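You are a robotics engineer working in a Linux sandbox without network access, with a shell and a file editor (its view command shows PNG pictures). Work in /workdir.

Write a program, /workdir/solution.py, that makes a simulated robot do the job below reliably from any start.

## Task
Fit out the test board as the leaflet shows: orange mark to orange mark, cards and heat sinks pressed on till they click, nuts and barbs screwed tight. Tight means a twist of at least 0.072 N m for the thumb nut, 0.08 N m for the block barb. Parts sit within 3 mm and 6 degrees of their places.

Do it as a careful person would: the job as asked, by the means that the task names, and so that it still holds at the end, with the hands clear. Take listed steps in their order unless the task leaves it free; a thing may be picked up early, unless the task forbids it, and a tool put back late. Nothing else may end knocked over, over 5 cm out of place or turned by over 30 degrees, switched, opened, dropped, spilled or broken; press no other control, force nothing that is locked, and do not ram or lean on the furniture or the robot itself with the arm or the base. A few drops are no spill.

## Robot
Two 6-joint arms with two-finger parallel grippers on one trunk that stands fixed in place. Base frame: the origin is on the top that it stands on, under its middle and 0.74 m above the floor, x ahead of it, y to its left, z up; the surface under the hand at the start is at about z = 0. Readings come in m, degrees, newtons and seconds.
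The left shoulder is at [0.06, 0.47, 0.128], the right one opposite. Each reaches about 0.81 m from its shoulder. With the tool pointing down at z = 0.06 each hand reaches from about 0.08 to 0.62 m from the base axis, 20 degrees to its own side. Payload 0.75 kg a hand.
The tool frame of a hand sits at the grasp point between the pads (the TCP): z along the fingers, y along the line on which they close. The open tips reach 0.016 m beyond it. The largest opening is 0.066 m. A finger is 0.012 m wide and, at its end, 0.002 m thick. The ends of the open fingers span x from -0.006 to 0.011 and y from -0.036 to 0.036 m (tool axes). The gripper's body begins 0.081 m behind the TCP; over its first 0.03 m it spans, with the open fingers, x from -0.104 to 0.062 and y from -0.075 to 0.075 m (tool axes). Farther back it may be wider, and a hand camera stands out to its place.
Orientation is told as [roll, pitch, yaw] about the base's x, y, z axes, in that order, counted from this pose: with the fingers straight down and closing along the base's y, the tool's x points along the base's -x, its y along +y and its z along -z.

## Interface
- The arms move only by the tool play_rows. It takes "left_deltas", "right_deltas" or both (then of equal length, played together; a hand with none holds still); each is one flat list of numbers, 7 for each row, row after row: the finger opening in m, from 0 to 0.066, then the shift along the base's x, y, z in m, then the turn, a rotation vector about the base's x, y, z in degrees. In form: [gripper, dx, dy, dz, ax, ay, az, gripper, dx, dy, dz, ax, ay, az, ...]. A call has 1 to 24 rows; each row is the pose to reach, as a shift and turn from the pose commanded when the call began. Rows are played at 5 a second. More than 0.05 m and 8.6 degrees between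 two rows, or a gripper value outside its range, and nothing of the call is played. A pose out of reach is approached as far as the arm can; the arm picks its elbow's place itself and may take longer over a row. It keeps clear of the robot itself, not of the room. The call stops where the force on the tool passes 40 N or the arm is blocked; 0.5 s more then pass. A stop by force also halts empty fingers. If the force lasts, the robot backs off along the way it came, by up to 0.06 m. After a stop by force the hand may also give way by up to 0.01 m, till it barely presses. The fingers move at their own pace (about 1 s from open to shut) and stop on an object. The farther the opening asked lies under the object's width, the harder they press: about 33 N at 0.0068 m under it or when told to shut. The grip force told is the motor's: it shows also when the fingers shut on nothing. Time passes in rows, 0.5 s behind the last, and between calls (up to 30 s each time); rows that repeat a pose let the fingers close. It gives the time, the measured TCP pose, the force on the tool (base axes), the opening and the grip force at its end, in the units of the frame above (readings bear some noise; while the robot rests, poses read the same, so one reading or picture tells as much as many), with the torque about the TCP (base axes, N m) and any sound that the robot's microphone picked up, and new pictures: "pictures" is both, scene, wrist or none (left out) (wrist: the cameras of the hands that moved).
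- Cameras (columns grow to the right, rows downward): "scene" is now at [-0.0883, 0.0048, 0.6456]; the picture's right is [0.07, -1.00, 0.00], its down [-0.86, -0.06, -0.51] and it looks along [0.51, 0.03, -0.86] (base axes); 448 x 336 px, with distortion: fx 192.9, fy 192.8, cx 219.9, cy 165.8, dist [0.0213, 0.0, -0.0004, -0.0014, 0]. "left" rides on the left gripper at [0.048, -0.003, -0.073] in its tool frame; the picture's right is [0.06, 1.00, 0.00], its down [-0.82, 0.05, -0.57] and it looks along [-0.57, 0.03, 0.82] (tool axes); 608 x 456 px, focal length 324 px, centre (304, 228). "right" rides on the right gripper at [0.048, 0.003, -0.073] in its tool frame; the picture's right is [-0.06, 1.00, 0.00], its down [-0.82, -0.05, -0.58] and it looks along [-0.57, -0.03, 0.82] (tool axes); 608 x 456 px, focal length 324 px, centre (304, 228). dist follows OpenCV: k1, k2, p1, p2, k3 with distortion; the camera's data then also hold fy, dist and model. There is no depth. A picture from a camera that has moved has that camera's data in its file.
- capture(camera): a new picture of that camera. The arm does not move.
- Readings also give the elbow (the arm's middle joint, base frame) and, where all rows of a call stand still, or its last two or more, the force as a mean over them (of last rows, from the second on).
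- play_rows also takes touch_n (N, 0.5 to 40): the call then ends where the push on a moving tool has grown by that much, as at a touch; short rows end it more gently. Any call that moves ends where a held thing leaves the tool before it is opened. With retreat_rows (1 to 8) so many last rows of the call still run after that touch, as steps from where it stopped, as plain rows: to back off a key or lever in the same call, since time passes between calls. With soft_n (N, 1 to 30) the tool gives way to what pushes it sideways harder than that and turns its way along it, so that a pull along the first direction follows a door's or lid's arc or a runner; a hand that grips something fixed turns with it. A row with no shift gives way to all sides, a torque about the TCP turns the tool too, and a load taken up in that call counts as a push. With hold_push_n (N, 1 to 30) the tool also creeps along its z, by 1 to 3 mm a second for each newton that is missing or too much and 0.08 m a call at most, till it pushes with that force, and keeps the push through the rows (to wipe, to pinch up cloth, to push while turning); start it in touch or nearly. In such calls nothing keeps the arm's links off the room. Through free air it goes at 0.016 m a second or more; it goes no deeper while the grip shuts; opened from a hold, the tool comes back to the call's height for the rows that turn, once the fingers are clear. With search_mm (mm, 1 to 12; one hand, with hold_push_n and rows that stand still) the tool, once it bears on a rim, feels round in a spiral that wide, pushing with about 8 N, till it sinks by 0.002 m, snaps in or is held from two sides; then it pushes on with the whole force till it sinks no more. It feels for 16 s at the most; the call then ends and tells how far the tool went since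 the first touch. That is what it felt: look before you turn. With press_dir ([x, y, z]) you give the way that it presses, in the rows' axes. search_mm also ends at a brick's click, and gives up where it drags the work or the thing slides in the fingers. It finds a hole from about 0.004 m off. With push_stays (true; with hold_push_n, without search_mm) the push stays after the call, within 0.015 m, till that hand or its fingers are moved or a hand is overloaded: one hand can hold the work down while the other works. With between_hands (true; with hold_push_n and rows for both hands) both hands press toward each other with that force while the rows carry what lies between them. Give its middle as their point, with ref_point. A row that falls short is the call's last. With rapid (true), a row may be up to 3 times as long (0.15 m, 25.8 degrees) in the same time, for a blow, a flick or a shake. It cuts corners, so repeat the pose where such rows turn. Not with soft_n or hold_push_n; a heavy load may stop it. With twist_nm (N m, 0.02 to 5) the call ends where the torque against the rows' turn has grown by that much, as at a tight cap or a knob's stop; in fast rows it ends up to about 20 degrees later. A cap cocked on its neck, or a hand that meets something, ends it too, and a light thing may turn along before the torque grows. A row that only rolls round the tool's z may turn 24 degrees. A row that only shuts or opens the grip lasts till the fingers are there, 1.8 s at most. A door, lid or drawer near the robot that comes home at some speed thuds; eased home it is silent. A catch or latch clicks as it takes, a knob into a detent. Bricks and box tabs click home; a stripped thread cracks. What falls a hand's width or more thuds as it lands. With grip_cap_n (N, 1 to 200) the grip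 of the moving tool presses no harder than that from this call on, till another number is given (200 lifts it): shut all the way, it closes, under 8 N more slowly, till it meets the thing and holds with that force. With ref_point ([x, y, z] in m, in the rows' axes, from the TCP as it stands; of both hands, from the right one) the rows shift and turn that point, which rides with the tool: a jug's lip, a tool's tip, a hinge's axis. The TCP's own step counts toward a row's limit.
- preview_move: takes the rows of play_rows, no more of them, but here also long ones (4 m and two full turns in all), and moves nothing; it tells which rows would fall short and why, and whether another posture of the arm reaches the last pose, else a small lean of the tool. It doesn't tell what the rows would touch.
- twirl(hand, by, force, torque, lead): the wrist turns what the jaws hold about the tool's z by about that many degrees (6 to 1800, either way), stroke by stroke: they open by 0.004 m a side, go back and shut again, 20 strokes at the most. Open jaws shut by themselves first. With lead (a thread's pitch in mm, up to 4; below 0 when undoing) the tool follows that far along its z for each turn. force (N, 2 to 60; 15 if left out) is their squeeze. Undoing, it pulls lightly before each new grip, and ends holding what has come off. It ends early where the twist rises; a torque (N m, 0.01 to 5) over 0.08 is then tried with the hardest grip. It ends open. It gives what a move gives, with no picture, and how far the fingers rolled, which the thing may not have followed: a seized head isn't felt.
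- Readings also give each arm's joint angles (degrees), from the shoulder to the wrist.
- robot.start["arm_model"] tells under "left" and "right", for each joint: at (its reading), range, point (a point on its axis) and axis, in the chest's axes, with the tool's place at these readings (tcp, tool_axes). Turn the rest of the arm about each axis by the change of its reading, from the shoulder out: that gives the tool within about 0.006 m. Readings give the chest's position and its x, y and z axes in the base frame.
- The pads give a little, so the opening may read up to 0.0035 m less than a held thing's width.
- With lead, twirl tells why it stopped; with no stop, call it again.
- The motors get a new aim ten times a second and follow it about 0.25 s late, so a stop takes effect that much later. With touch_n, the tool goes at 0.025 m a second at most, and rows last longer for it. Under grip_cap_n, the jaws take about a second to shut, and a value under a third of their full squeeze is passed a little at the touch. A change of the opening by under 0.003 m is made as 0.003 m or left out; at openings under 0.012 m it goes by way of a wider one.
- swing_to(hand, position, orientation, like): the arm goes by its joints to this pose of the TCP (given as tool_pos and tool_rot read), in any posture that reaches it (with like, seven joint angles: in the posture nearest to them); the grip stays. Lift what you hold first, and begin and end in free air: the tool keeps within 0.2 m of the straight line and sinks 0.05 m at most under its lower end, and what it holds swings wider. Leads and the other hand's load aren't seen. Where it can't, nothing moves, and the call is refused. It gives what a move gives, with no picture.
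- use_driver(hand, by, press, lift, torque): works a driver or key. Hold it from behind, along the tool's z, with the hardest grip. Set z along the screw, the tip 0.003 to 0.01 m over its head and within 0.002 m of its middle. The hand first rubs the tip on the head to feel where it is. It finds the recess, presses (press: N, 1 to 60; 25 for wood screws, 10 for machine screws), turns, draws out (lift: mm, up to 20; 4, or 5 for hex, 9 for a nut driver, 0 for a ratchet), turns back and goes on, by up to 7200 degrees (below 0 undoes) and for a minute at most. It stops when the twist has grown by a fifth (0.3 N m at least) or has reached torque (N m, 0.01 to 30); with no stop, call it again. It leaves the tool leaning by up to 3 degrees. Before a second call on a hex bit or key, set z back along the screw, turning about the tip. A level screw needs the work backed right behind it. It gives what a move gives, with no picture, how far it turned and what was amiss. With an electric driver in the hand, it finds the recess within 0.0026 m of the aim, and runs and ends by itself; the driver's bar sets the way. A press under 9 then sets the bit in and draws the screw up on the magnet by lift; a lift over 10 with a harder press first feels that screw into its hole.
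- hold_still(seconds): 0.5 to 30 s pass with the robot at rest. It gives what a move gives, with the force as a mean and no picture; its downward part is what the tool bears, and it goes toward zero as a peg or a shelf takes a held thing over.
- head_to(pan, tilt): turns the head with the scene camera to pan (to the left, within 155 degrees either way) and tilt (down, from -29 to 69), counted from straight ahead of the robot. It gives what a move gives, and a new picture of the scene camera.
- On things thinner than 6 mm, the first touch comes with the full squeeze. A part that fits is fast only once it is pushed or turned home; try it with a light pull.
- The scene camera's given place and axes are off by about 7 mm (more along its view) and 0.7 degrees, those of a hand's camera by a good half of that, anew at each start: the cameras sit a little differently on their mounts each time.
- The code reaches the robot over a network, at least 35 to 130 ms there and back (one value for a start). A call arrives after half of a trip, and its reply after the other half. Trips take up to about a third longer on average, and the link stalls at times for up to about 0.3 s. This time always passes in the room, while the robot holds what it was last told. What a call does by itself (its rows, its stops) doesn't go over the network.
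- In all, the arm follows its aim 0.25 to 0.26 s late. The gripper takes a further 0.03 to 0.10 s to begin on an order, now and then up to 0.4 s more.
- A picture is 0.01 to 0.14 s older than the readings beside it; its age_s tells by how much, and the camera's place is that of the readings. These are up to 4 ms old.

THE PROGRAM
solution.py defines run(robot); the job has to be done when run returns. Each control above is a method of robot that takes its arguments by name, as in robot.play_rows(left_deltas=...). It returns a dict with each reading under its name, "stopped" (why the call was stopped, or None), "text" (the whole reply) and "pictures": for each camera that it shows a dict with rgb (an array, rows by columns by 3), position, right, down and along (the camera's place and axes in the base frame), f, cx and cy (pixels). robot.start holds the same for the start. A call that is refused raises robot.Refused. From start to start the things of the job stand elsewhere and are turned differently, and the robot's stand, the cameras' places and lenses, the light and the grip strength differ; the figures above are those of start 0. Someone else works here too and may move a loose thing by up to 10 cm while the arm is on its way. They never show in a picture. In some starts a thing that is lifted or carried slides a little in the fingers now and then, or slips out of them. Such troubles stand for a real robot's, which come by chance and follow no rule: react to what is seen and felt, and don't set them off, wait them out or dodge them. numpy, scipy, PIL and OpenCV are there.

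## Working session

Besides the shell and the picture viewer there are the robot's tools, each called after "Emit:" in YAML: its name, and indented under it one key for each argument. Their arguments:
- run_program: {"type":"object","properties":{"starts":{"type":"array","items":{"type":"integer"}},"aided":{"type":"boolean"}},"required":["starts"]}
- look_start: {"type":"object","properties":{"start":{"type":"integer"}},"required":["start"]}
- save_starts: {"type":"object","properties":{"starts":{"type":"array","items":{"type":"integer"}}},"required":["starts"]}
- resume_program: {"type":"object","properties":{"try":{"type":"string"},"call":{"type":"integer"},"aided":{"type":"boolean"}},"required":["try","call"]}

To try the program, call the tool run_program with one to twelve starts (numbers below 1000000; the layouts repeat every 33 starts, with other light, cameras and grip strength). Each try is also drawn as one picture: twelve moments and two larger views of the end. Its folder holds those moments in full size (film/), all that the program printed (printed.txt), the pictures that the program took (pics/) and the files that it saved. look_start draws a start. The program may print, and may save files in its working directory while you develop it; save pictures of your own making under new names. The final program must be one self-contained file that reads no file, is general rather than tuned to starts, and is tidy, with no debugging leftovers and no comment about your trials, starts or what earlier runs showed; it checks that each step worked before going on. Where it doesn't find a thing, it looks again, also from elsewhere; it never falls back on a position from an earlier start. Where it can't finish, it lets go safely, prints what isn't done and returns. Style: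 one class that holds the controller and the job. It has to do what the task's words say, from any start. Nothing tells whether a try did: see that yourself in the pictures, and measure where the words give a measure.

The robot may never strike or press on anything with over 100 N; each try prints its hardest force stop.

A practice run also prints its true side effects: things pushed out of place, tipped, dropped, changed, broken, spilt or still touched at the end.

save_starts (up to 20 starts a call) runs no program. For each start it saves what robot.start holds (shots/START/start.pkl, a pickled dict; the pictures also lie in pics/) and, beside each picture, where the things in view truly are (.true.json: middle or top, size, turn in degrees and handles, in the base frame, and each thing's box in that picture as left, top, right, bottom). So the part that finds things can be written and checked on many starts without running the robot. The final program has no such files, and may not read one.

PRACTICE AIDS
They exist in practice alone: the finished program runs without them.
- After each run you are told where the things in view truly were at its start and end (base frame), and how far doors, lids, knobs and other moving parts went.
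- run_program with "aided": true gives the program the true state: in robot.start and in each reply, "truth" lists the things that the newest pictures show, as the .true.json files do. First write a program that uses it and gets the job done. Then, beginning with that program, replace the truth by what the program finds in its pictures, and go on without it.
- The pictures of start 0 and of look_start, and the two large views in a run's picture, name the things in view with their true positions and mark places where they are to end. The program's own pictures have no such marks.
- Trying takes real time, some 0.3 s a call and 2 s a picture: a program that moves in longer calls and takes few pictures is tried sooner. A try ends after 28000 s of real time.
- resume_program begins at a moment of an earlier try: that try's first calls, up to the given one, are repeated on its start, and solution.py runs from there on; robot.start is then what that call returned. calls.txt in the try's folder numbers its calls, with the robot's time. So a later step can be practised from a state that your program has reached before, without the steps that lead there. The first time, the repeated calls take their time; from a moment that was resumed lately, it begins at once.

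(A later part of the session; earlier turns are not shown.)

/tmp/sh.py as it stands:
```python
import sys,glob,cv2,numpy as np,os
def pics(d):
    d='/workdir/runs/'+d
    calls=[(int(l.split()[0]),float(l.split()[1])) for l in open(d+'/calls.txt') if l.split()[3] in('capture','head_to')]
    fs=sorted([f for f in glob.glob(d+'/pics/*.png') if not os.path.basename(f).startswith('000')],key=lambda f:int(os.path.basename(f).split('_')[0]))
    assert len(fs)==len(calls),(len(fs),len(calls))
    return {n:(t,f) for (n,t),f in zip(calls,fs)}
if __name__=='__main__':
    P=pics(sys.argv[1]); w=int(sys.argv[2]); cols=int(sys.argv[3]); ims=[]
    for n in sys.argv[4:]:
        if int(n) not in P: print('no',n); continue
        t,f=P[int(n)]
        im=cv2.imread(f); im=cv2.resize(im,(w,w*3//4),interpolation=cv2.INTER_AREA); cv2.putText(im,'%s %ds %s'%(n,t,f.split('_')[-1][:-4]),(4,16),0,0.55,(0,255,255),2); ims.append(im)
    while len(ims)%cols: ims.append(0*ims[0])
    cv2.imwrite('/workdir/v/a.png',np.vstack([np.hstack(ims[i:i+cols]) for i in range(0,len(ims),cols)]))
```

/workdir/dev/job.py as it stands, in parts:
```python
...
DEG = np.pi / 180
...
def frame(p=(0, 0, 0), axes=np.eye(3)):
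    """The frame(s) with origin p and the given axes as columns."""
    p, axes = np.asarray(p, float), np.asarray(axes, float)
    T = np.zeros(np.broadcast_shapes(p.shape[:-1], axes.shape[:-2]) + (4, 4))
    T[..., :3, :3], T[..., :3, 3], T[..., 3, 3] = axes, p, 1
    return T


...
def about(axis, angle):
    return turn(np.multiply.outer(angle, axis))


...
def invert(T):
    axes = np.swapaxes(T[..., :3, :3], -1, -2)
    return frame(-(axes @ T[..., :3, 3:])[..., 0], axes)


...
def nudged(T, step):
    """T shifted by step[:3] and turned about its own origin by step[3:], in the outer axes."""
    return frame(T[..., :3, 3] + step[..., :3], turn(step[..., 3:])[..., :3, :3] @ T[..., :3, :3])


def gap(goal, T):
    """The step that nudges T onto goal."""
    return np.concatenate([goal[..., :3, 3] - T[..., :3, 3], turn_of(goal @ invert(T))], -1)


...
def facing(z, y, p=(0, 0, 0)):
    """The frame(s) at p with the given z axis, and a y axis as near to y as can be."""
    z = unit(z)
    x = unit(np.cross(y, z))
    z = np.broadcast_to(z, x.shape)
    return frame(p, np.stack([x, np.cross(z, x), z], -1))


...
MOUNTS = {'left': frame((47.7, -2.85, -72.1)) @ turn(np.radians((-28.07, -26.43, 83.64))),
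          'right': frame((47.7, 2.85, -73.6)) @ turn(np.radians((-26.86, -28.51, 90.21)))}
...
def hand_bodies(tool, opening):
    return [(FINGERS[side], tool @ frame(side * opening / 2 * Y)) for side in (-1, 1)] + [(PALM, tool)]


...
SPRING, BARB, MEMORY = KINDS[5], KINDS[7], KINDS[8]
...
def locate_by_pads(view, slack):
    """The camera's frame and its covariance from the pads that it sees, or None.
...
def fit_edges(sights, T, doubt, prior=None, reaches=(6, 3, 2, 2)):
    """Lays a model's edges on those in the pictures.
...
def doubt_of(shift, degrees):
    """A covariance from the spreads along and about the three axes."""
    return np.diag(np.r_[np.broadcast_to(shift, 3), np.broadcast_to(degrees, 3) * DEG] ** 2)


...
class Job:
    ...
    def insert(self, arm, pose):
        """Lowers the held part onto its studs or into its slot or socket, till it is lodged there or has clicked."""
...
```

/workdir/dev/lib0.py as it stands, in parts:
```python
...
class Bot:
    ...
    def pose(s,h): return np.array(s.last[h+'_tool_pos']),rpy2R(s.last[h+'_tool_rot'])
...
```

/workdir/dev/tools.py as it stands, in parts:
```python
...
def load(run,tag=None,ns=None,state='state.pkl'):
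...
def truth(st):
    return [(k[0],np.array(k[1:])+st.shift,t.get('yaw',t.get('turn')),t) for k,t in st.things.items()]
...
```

View /workdir/v/a.png

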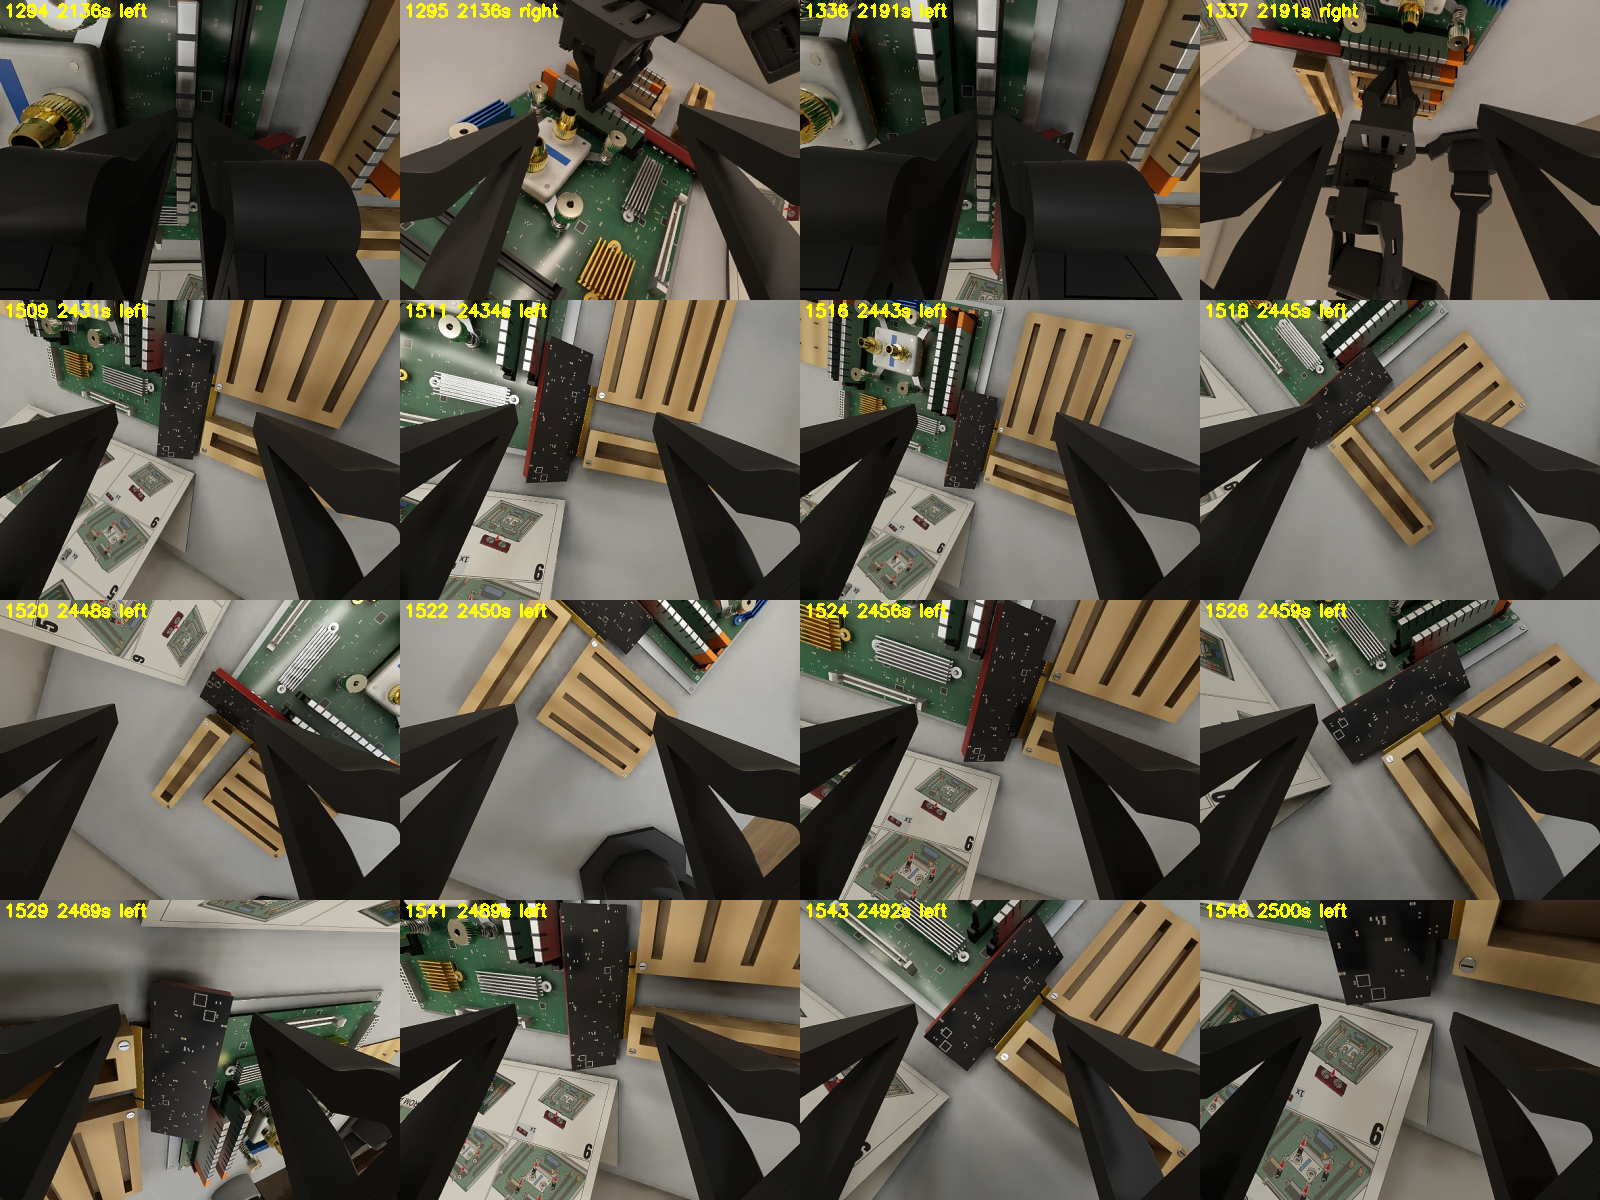

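```bash
cd /workdir/dev; python3 /tmp/sh.py 033_start212 608 3 1511 1524 1529 1541 1543 1552; ls ../runs/033_start212/film
```

```text
00_0s.png
01_42s.png
02_120s.png
03_229s.png
04_377s.png
05_579s.png
06_887s.png
07_1096s.png
08_1350s.png
09_1663s.png
10_2270s.png
11_2571s.png
```

View /workdir/v/a.png

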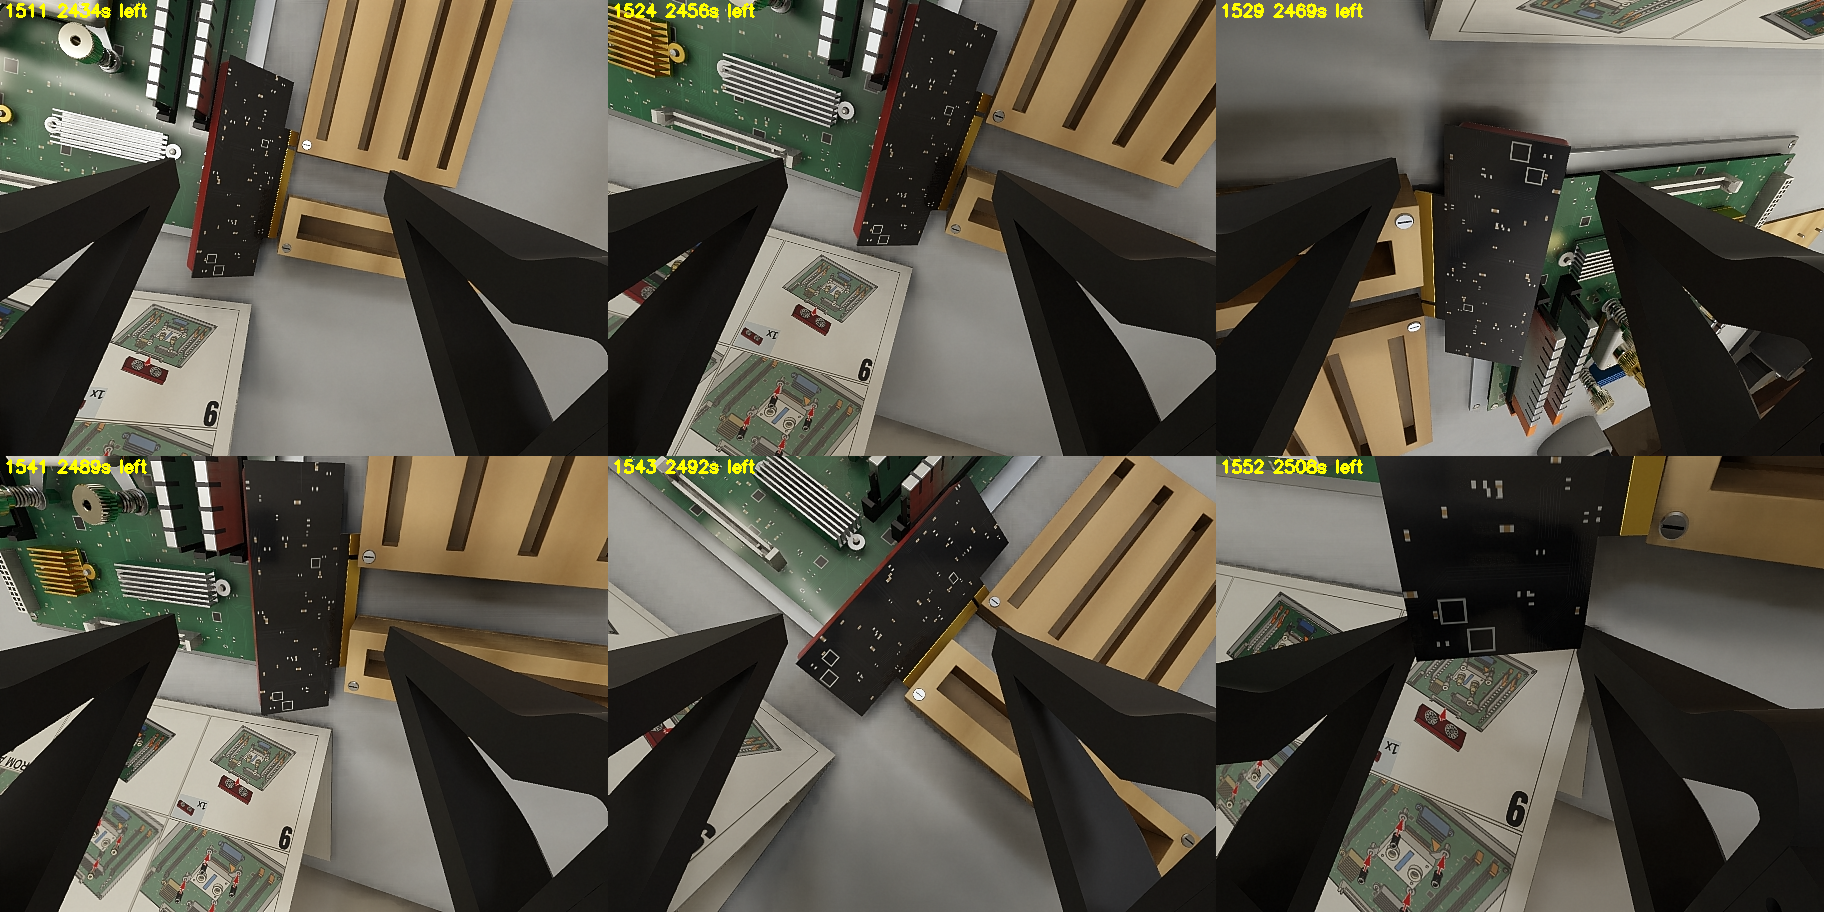

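```bash
cd /workdir/dev; cat tools.py | head -60; ls ../shots | tr '\n' ' '; ls -d ../runs/*_start14 ../runs/*_start47; python3 - <<'E'
import json,glob
for f in glob.glob('/workdir/shots/14/**/*.true.json',recursive=True)[:3]:
    d=json.load(open(f)); d=d if isinstance(d,list) else d.get('things',d)
    for t in d:
        if 'card' in str(t): print(f,t)
E
grep -n "def locate_by_pads" -A3 ../src/*.py; sed -n '/^def dropped/,/^def [a-z_]*(.*):$/p' ../src/40_search.py; sed -n '/^def orientations/,/^def poses_on/p' ../src/40_search.py
```

```text
import sys,time,pickle,os,glob; sys.path.insert(0,'/workdir/dev')
from job import *
np.set_printoptions(precision=2,suppress=True,linewidth=190)
MODELS=dict(F1=FINGERS[1],F0=FINGERS[-1],PALM=PALM,FORE=FORE,UPPER=UPPER,**{k.name:k.model for k in KINDS}); KIND={k.name:k for k in KINDS}
def load(run,tag=None,ns=None,state='state.pkl'):
    d=glob.glob(f'/workdir/runs/{run}')[0]; st=pickle.load(open(d+'/'+state,'rb')); arms={a['name']:Record(**a) for a in st['arms']}; V=[]
    for f in sorted(glob.glob(d+'/w/*.pkl'),key=lambda f:int(os.path.basename(f)[:-4])):
        if ns is not None and int(os.path.basename(f)[:-4]) not in ns: continue
        m=pickle.load(open(f,'rb'))
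        if tag is not None and m['tag'] not in ([tag] if isinstance(tag,str) else tag): continue
        v=Record(**m); v.rgb=cv2.imread(f[:-3]+'png')[:,:,::-1].copy(); v.centre=np.array([303.5,227.5]); v.arm=arms[m['arm']]; v.run=run
        v.blockers=[(MODELS[n],T) for n,T in v.blockers]; v.cover=[(MODELS[n],T) for n,T in v.cover]
        V.append(v)
    st=Record(**st); st.arms=list(arms.values()); st.dir=d
    st.shift=np.r_[np.round((st.base[:2,3]-(-303,-25))/50)*50+(-303,-25),0]
    return V,st
def truth(st):
    return [(k[0],np.array(k[1:])+st.shift,t.get('yaw',t.get('turn')),t) for k,t in st.things.items()]
def dummy(st):
    j=Job.__new__(Job); j.random=np.random.default_rng(0); j.arms=st.arms; j.base=st.base; j.parts=[]; j.leaflet=st.leaflet; j.maps={}
    for a in j.arms: a.load=None
    j.furnish(); return j
def vis(model,T,v,others=()):
    E=model.edges; eye=(invert(T)@v.pose)[:3,3]; d=unit(eye-E[:,:3]); a,b=(d*E[:,6:9]).sum(1),(d*E[:,9:12]).sum(1)
    k=np.nonzero(np.where(E[:,12]>0,a*b<0,np.maximum(a,b)>0.1))[0]
    return k[~hidden_by(model,eye,E[k,:3])]
def crop(v,items,centre,half,size=380,gamma=0.8,upright=True):
    """virtual camera aimed at centre, showing +-half mm, z up; items=[(model,T)]"""
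    c=np.array(centre,float); d=c-v.pose[:3,3]; P=facing(d,-Z if abs(unit(d)[2])<0.97 else -X,v.pose[:3,3]); f=size/2/half*length(d)
    w=Record(pose=P,f=f,centre=np.array([size/2,size/2])); K=lambda u:np.array([[u.f,0,u.centre[0]],[0,u.f,u.centre[1]],[0,0,1]])
    im=cv2.warpPerspective(v.rgb,K(v)@v.pose[:3,:3].T@P[:3,:3]@np.linalg.inv(K(w)),(size,size),flags=cv2.INTER_CUBIC|cv2.WARP_INVERSE_MAP)
    im=(255*(im/255.)**gamma).astype(np.uint8)
    for m,T,*col in items:
        k=vis(m,T,v)
        for p in project(w,carry(T,m.edges[k,:3]))[0]:
            if np.abs(p).max()<1e4: cv2.circle(im,(int(p[0]*4),int(p[1]*4)),4,col[0] if col else (255,0,255),-1,cv2.LINE_AA,2)
    cv2.putText(im,str(getattr(v,'n','')),(2,12),0,0.4,(255,255,0),1); return im
def ortho(v,T,xr,yr,z,res=0.15,gamma=0.8,tick=10):
    """plane z of frame T; image x = T.x to the right, image y = T.y up"""
    w=Record(pose=invert(T)@v.pose,f=v.f,centre=v.centre); sh=(int((xr[1]-xr[0])/res),int((yr[1]-yr[0])/res))
    im=from_above(w,v.rgb,(xr[0],yr[0]),sh,res,z); im=np.ascontiguousarray((255*(im/255.)**gamma).astype(np.uint8).transpose(1,0,2)[::-1])
    return ticks(im,xr,yr,res,tick)
def ticks(im,xr,yr,res,tick):
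    for x in np.arange(np.ceil(xr[0]/tick)*tick,xr[1],tick):
        for y in np.arange(np.ceil(yr[0]/tick)*tick,yr[1],tick):
            p=(int((x-xr[0])/res),int(im.shape[0]-1-(y-yr[0])/res)); cv2.drawMarker(im,p,(255,0,255) if x==0 or y==0 else (0,255,255),cv2.MARKER_CROSS,5,1)
            if y-tick<yr[0]: cv2.putText(im,'%d'%x,(p[0]-8,im.shape[0]-3),0,0.33,(255,0,0),1)
            if x-tick<xr[0]: cv2.putText(im,'%d'%y,(0,p[1]+3),0,0.33,(255,0,0),1)
    return im
def sheet(ims,cols,out='a'):
    H=max(i.shape[0] for i in ims);W=max(i.shape[1] for i in ims); ims=[np.pad(i,((0,H-i.shape[0]),(0,W-i.shape[1]),(0,0))) for i in ims]
    while len(ims)%cols: ims.append(np.zeros_like(ims[0]))
    cv2.imwrite(f'/workdir/v/{out}.png',np.vstack([np.hstack(ims[k:k+cols]) for k in range(0,len(ims),cols)])[:,:,::-1])
def flow(ims,width,out='a'):
    rows=[[]]
    for i in ims:
        if rows[-1] and sum(j.shape[1] for j in rows[-1])+i.shape[1]>width: rows.append([])
        rows[-1].append(i)
    R=[]
    for r in rows:
0 1 10 11 12 13 14 15 16 17 18 19 2 20 21 22 23 24 25 26 27 28 29 3 30 31 32 33 34 4 5 6 7 8 9 ../runs/027_start14
../runs/028_start47
../src/30_camera.py:81:def locate_by_pads(view, slack):
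../src/30_camera.py-82-    """The camera's frame and its covariance from the pads that it sees, or None.
../src/30_camera.py-83-
../src/30_camera.py-84-    slack: how far (mm) the pads may lie from where the view's present frame expects them."""
def dropped(kind, poses, ground, tips=False):
    """The poses, raised or lowered till the part rests on the ground. tips: it also tips over till it lies lowest."""
    poses, points = poses.copy(), np.float32(kind.outline[::len(kind.outline) // 100 + 1])
    ground = cv2.erode(ground, np.ones((5, 5), np.uint8))
    for part in np.array_split(poses, len(poses) // 2000 + 1):
        places = carry(np.float32(part), points)
        under = height_at(ground, places)
        lifts, rows = np.float32(under - places[..., 2]), np.flatnonzero(tips & (np.ptp(under, axis=1) > 2))
        levers = np.float32(places[rows, :, :2] - part[rows, None, :2, 3]).transpose(0, 2, 1)
        for size in (0.16, 0.08, 0.08, 0.04, 0.02) * bool(len(rows)):
            slopes = np.float32(size * grid((0, -1, 1), (0, -1, 1)))
            trials = lifts[rows, None] - slopes @ levers
            best = trials.max(2).argmin(1)
            lifts[rows] = trials[np.arange(len(rows)), best]
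            part[rows] = nudged(part[rows], slopes[best] @ [(0, 0, 0, 0, -1, 0), (0, 0, 0, 1, 0, 0)])
        part[:, 2, 3] += lifts.max(1)
    return poses


def poses_around(kind, place, reach):
def orientations(kind):
    """The ways in which a part may lie, each as a list of its turns about the vertical."""
    for rest in [*kind.rests, *kind.leans]:
        folds = kind.folds if abs(rest[2, 2]) > 0.9 else 1
        turns = (round(2 * np.pi * kind.radius / 6) + 8) // folds if folds else 1
        yield about(Z, np.arange(turns) * 2 * np.pi / turns / max(folds, 1)) @ rest


def dropped(kind, poses, ground, tips=False):
    """The poses, raised or lowered till the part rests on the ground. tips: it also tips over till it lies lowest."""
    poses, points = poses.copy(), np.float32(kind.outline[::len(kind.outline) // 100 + 1])
    ground = cv2.erode(ground, np.ones((5, 5), np.uint8))
    for part in np.array_split(poses, len(poses) // 2000 + 1):
        places = carry(np.float32(part), points)
        under = height_at(ground, places)
        lifts, rows = np.float32(under - places[..., 2]), np.flatnonzero(tips & (np.ptp(under, axis=1) > 2))
        levers = np.float32(places[rows, :, :2] - part[rows, None, :2, 3]).transpose(0, 2, 1)
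        for size in (0.16, 0.08, 0.08, 0.04, 0.02) * bool(len(rows)):
            slopes = np.float32(size * grid((0, -1, 1), (0, -1, 1)))
            trials = lifts[rows, None] - slopes @ levers
            best = trials.max(2).argmin(1)
            lifts[rows] = trials[np.arange(len(rows)), best]
            part[rows] = nudged(part[rows], slopes[best] @ [(0, 0, 0, 0, -1, 0), (0, 0, 0, 1, 0, 0)])
        part[:, 2, 3] += lifts.max(1)
    return poses


def poses_around(kind, place, reach):
    steps = grid(*[np.arange(-20, 21, 2)] * 2, [0])
    spots = frame(np.r_[place, 0] + steps[length(steps) < reach])
    return (spots[:, None] @ np.vstack(list(orientations(kind)))).reshape(-1, 4, 4)


def poses_on_edges(kind, views, region, most=20000):
```

```bash
cd /workdir/dev; cat > /tmp/c1.py <<'E'
from tools import *
for r in ('027_start14','028_start47'):
    V,st=load(r,ns=[])
    print(r,[ (n,p.round(),y,t.get('tilt')) for n,p,y,t in truth(st) if 'card' in n])
    for f in sorted(glob.glob(st.dir+'/w/at*.pk'),key=lambda f:int(f.split('at')[-1][:-3]))[:1]:
        s=pickle.load(open(f,'rb'))
        for p in s['parts']:
            if 'card' in p['kind']: print(p['pose'].round(2),p['score'])
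E
./py /tmp/c1.py; grep -h "graphics card" ../runs/027_start14/out.txt ../runs/028_start47/out.txt | cut -c1-200 | head -20; sed -n '/^def poses_on_edges/,$p' ../src/40_search.py; grep -n "^def heap" -A14 ../src/*.py | cut -d- -f2- | cut -c1-170; sed -n '/^PCB\|^BOARD =\|^RACK\|^STORES/,/^[A-Z]/p' ../src/22_room.py | cut -c1-200 | head -40
```

```text
027_start14 []
[[ -0.    -1.     0.01 120.17]
 [  0.55  -0.01  -0.83 140.26]
 [  0.83   0.01   0.55  16.9 ]
 [  0.     0.     0.     1.  ]] 0.6209879385095916
028_start47 []
[[ -0.01  -1.    -0.01 119.51]
 [  0.58   0.01  -0.81 141.22]
 [  0.81  -0.01   0.58  16.23]
 [  0.     0.     0.     1.  ]] 0.7475098016534222
  94 doubtful True graphics card at [120.2 140.3  16.9] up [0.83 0.01 0.55]  0.84
 115 examined 0.69 [0.0 0.0 0.0 | 0.0 0.0 0.0] inf left 0 graphics card at [120.1 140.2  15.8] up [0.85 0.   0.53]  1.11
Setback: no grasp gets the graphics card fitted.
 129 examined 0.67 [0.0 0.0 0.0 | 0.0 0.0 0.0] inf left 0 graphics card at [120.  140.   15.6] up [0.86 0.   0.52]  1.05
Setback: no grasp gets the graphics card fitted.
 143 examined 0.58 [0.0 0.0 0.0 | 0.0 0.0 0.0] inf left 0 graphics card at [120.2 140.2  14.9] up [0.86 0.   0.51]  0.98
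Setback: no grasp gets the graphics card fitted.
===== graphics card t 2247.8
1540 examined 0.67 [0.0 0.0 0.0 | 0.0 0.0 0.0] inf left 0 graphics card at [120.  140.1  15.5] up [0.85 0.   0.52]  1.06
Setback: no grasp gets the graphics card fitted.
1546 examined 0.66 [0.0 0.0 0.0 | 0.0 0.0 0.0] inf left 0 graphics card at [120.  140.   15.5] up [0.86 0.   0.52]  1.07
Setback: no grasp gets the graphics card fitted.
1552 examined 0.68 [0.0 0.0 0.0 | 0.0 0.0 0.0] inf left 0 graphics card at [120.  140.1  15.4] up [ 0.86 -0.    0.52]  1.07
Setback: no grasp gets the graphics card fitted.
1558 examined 0.67 [0.0 0.0 0.0 | 0.0 0.0 0.0] inf left 0 graphics card at [119.9 140.1  15.4] up [ 0.86 -0.    0.52]  1.08
Setback: no grasp gets the graphics card fitted.
1564 examined 0.63 [0.0 0.0 0.0 | 0.0 0.0 0.0] inf left 0 graphics card at [119.9 140.2  14.9] up [0.86 0.   0.51]  1.05
Setback: no grasp gets the graphics card fitted.
1570 examined 0.59 [0.0 0.0 0.0 | 0.0 0.0 0.0] inf left 0 graphics card at [120.3 140.2  14.8] up [0.86 0.   0.51]  0.96
Setback: no grasp gets the graphics card fitted.
def poses_on_edges(kind, views, region, most=20000):
    """The poses in the region at which the part's upper edges lie best on edges in the pictures."""
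    reach, found = int(kind.radius / CELL) + 2, []
    volume = volume_of(views, 'edgy', region + CELL * reach * np.array([[-1], [1]]), LEVELS)
    rows, columns = np.array(volume.shape[1:]) - 2 * reach
    cells = np.c_[region[0] + CELL * grid(range(rows), range(columns)), np.zeros(rows * columns)]
    for turns in orientations(kind):
        points = aspects_of(kind.model)[0][aspect_of(turns[0, 2, :3]), :3, ::2].T
        for T in turns:
            places = carry(T, points) - carry(T, kind.model.corners)[:, 2].min() * Z
            steps = np.c_[np.clip(places[:, 2] // 8, 0, len(LEVELS) - 1), places[:, :2] / CELL + reach + 0.5]
            share = sum(volume[k, i:i + rows, j:j + columns] for k, i, j in steps.astype(int)).ravel() / len(steps)
            best = np.flatnonzero(share > 0.45)
            best = best[np.argsort(-share[best])[:4 * most // len(turns)]]
            found.append((frame(cells[best]) @ T, share[best]))
    poses, shares = (np.concatenate(column) for column in zip(*found))
    return poses[np.argsort(-shares)[:most]]
../src/22_room.py:115:def heap(heights, model, T):
116-    """Raises a height map (1 mm cells, heights in 0.1 mm) to the top of a model."""
117-    normals = model.planes[:, :3] @ T[:3, :3].T
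118-    planes = np.float32(np.c_[normals, model.planes[:, 3] - normals @ T[:3, 3] - 0.2])
119-    solids = [piece for piece in model.pieces if piece.normal is None]
120-    for piece, own in zip(solids, np.split(planes, model.firsts[1:])):
121-        corners = carry(T, piece.corners)[:, :2] - MAP_CORNER
122-        low, high = np.clip([corners.min(0), corners.max(0) + 2], 0, MAP_SHAPE).astype(int)
123-        x, y = (np.arange(low[k], high[k], dtype=np.float32) + MAP_CORNER[k] for k in (0, 1))
124-        top, bottom = np.full((2, len(x), len(y)), [[[3000]], [[-1000]]], np.float32)
125-        for a, b, c, d in own:
126-            level = -(a * x[:, None] + b * y + d) / (c if abs(c) > 1e-5 else 1e-5)
127-            top, bottom = (np.minimum(top, level), bottom) if c > -1e-5 else (top, np.maximum(bottom, level))
128-        window = heights[low[0]:high[0], low[1]:high[1]]
129-        window[:] = np.maximum(window, np.where(top >= bottom, 10 * top - 2, 0))
RACK_ROWS = (187, 219, 251, 283)


def slot(half):
    """A card slot along x, with a tower at each end."""
    return [box(2 * half, 8.4, (14, 21.7)), box((-half, 9 - half), 8.4, (14, 29.7)),
            box((half - 9, half), 8.4, (14, 29.7))]


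def trough(outer, inner, floor, top):
    """A block with a groove; outer and inner are each a range in x and one in y."""
    (x0, x1), (y0, y1), (a0, a1), (b0, b1) = *outer, *inner
    return [box(*outer, (0, floor), seen=False), box((x0, a0), (y0, y1), (0, top)), box((a1, x1), (y0, y1), (0, top)),
            box((x0, x1), (y0, b0), (0, top)), box((x0, x1), (b1, y1), (0, top))]


BOARD = build([
PCB = build(BOARD.pieces[1:], 200)
STORES = build([
RACK = build([box((-88, 72), (171, 299), (0, 18)), box((105, 149), (172, 348), (0, 28))], 200)
ROOM = build([box((-460, 440), (630, 640), (0, 3000)), box((432, 440), (-760, 640), (0, 3000)),
```

```bash
cd /workdir/dev; cat > fin.py <<'E'
from tools import *
import json; sys.path.insert(0,'/tmp')
from sh import pics
def fview(run,n,shift=(303,25,0),fix=True):
    t,f=pics(run)[n]; d=json.load(open(f[:-3]+'json'))
    v=Record(rgb=cv2.imread(f)[:,:,::-1].copy(),f=d['f'],centre=np.array([d['cx'],d['cy']])-0.5,pose=facing(d['along'],d['down'],1000*np.array(d['position'])-shift),n=n,name=f.split('_')[-1][:-4],blockers=[])
    v.fix=None; g=v.pose; rng=np.random.default_rng(0)
    for k in range(25*fix):
        v.fix=locate_by_pads(v,35)
        if v.fix: v.pose=v.fix[0]; break
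        v.pose=nudged(g,rng.normal(size=6)*np.r_[6,6,6,[2.5*DEG]*3])
    else: v.pose=g
    v.tool=v.pose@invert(MOUNTS[v.name]); v.blockers=hand_bodies(v.tool,66)[:2]
    return v
E
cat > /tmp/c2.py <<'E'
from fin import *
for n in (1356,1358,1509,1511,1516,1520,1524,1526,1529,1541,1543,1578,1579,1581,1582):
    try: v=fview('033_start212',n)
    except KeyError: continue
    if not v.fix: print(n,'no fix'); continue
    out=[]
    for seat in MEMORY.seats:
        if seat[1,3]<0: continue
        fits=[fit_edges([(MEMORY.model,v,v.blockers)],seat@frame(MEMORY.foot)@about(X,a*DEG)@frame(-MEMORY.foot),doubt_of(0.3,(3,0.2,0.2))) for a in (-16,-8,0,8,16)]
        b=max(fits,key=lambda f:f[2]); out.append('y%d: %.0f deg (%.2f)'%(seat[1,3],gap(b[0],seat)[3]/DEG,b[2]))
    print(n,v.name,out)
E
./py /tmp/c2.py; awk '$2>300 && $2<375' ../runs/033_start212/calls.txt | awk '{printf "%s:%d:%s ",$1,$2,substr($4,1,1)} END {print ""}'; awk '$2>1076 && $2<1225' ../runs/033_start228/calls.txt | awk '{printf "%s:%d:%s ",$1,$2,substr($4,1,1)} END {print ""}'
```

```text
1358 no fix
1509 left ['y78: -6 deg (0.60)', 'y102: 1 deg (0.63)']
1511 left ['y78: 1 deg (0.63)', 'y102: 3 deg (0.69)']
1516 left ['y78: -0 deg (0.71)', 'y102: 0 deg (0.77)']
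1520 left ['y78: 2 deg (0.72)', 'y102: 2 deg (0.54)']
1524 left ['y78: 1 deg (0.55)', 'y102: 3 deg (0.54)']
1526 left ['y78: 3 deg (0.49)', 'y102: 1 deg (0.63)']
1529 left ['y78: -1 deg (0.45)', 'y102: 0 deg (0.47)']
1541 left ['y78: 6 deg (0.60)', 'y102: 2 deg (0.61)']
1543 left ['y78: 1 deg (0.41)', 'y102: 1 deg (0.61)']
1578 right ['y78: -16 deg (0.00)', 'y102: -16 deg (0.00)']
1579 left ['y78: 1 deg (0.83)', 'y102: 13 deg (0.72)']
1581 right ['y78: -16 deg (0.00)', 'y102: -16 deg (0.00)']
1582 left ['y78: 1 deg (0.83)', 'y102: 13 deg (0.71)']
139:303:p 140:303:c 141:315:p 142:317:p 143:317:c 144:320:p 145:320:c 146:330:p 147:330:c 148:332:p 149:332:c 150:338:p 151:340:p 152:340:c 153:342:p 154:343:p 155:344:p 156:346:p 157:347:p 158:349:p 159:349:c 160:351:p 161:351:s 162:352:p 163:353:s 164:354:p 165:358:p 166:358:c 167:360:p 168:363:p 169:363:c 170:365:p 171:367:p 172:367:c 173:369:p 174:370:p 175:372:p 176:373:p 177:374:p 
700:1080:p 701:1081:s 702:1085:p 703:1086:p 704:1086:c 705:1091:p 706:1091:c 707:1095:p 708:1097:p 709:1098:c 710:1099:p 711:1101:p 712:1102:p 713:1102:p 714:1105:p 715:1105:c 716:1109:p 717:1109:c 718:1111:p 719:1112:p 720:1113:p 721:1114:p 722:1115:p 723:1117:p 724:1119:p 725:1120:p 726:1120:c 727:1122:p 728:1122:c 729:1126:p 730:1129:p 731:1129:c 732:1130:p 733:1132:p 734:1133:p 735:1133:p 736:1136:p 737:1136:c 738:1139:p 739:1139:c 740:1141:p 741:1141:c 742:1143:p 743:1144:p 744:1145:p 745:1147:p 746:1149:p 747:1152:p 748:1155:p 749:1158:p 750:1160:p 751:1160:c 752:1162:p 753:1162:c 754:1163:p 755:1164:p 756:1165:p 757:1167:p 758:1168:p 759:1171:p 760:1174:p 761:1177:p 762:1180:p 763:1182:p 764:1182:c 765:1183:p 766:1183:c 767:1185:p 768:1186:p 769:1187:p 770:1188:p 771:1190:p 772:1193:p 773:1196:p 774:1199:p 775:1202:p 776:1203:p 777:1203:c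 778:1206:p 779:1206:s 780:1207:p 781:1208:s 782:1209:p 783:1212:p 784:1217:p 785:1217:c 786:1220:p 787:1220:c 
```

```bash
cd /workdir/dev; python3 /tmp/sh.py 033_start228 400 4 731 737 739 741 751 753 764 766 777 785 787; grep -h -B3 -A1 "heard: .*pop" ../runs/03*/out.txt ../runs/02[5-9]*/out.txt | cut -c1-150 | head -40; grep -c "pop" ../runs/030_start75/out.txt ../runs/031_start90/out.txt
```

```text
1475 arrived [-0.9 -0.3 -2.3 | -0.1 -0.0 -0.1]  
1476 settled [-0.3 0.3 0.5 | -0.2 -0.4 -0.2]  
1478 closed -0.40 33.10  
     1479 play_rows heard: pop  
1480 grip [2.1 0.1 1.4 | -0.1 -3.6 0.5] 0.43 [1.9 0.1 0.9 | -0.1 -3.4 0.5] False  
--
 130 arrived [0.4 -1.2 1.9 | -0.2 -0.1 -0.1]  
 134 settled [0.0 0.2 0.1 | 0.2 0.2 -0.2]  
 136 closed -0.90 33.20  
     137 play_rows heard: pop  
 138 grip [-0.1 0.2 -0.9 | -0.1 -2.0 -0.2] 0.41 [-0.0 0.2 -0.9 | -0.1 -1.8 -0.2] False  
../runs/030_start75/out.txt:0
../runs/031_start90/out.txt:0
```

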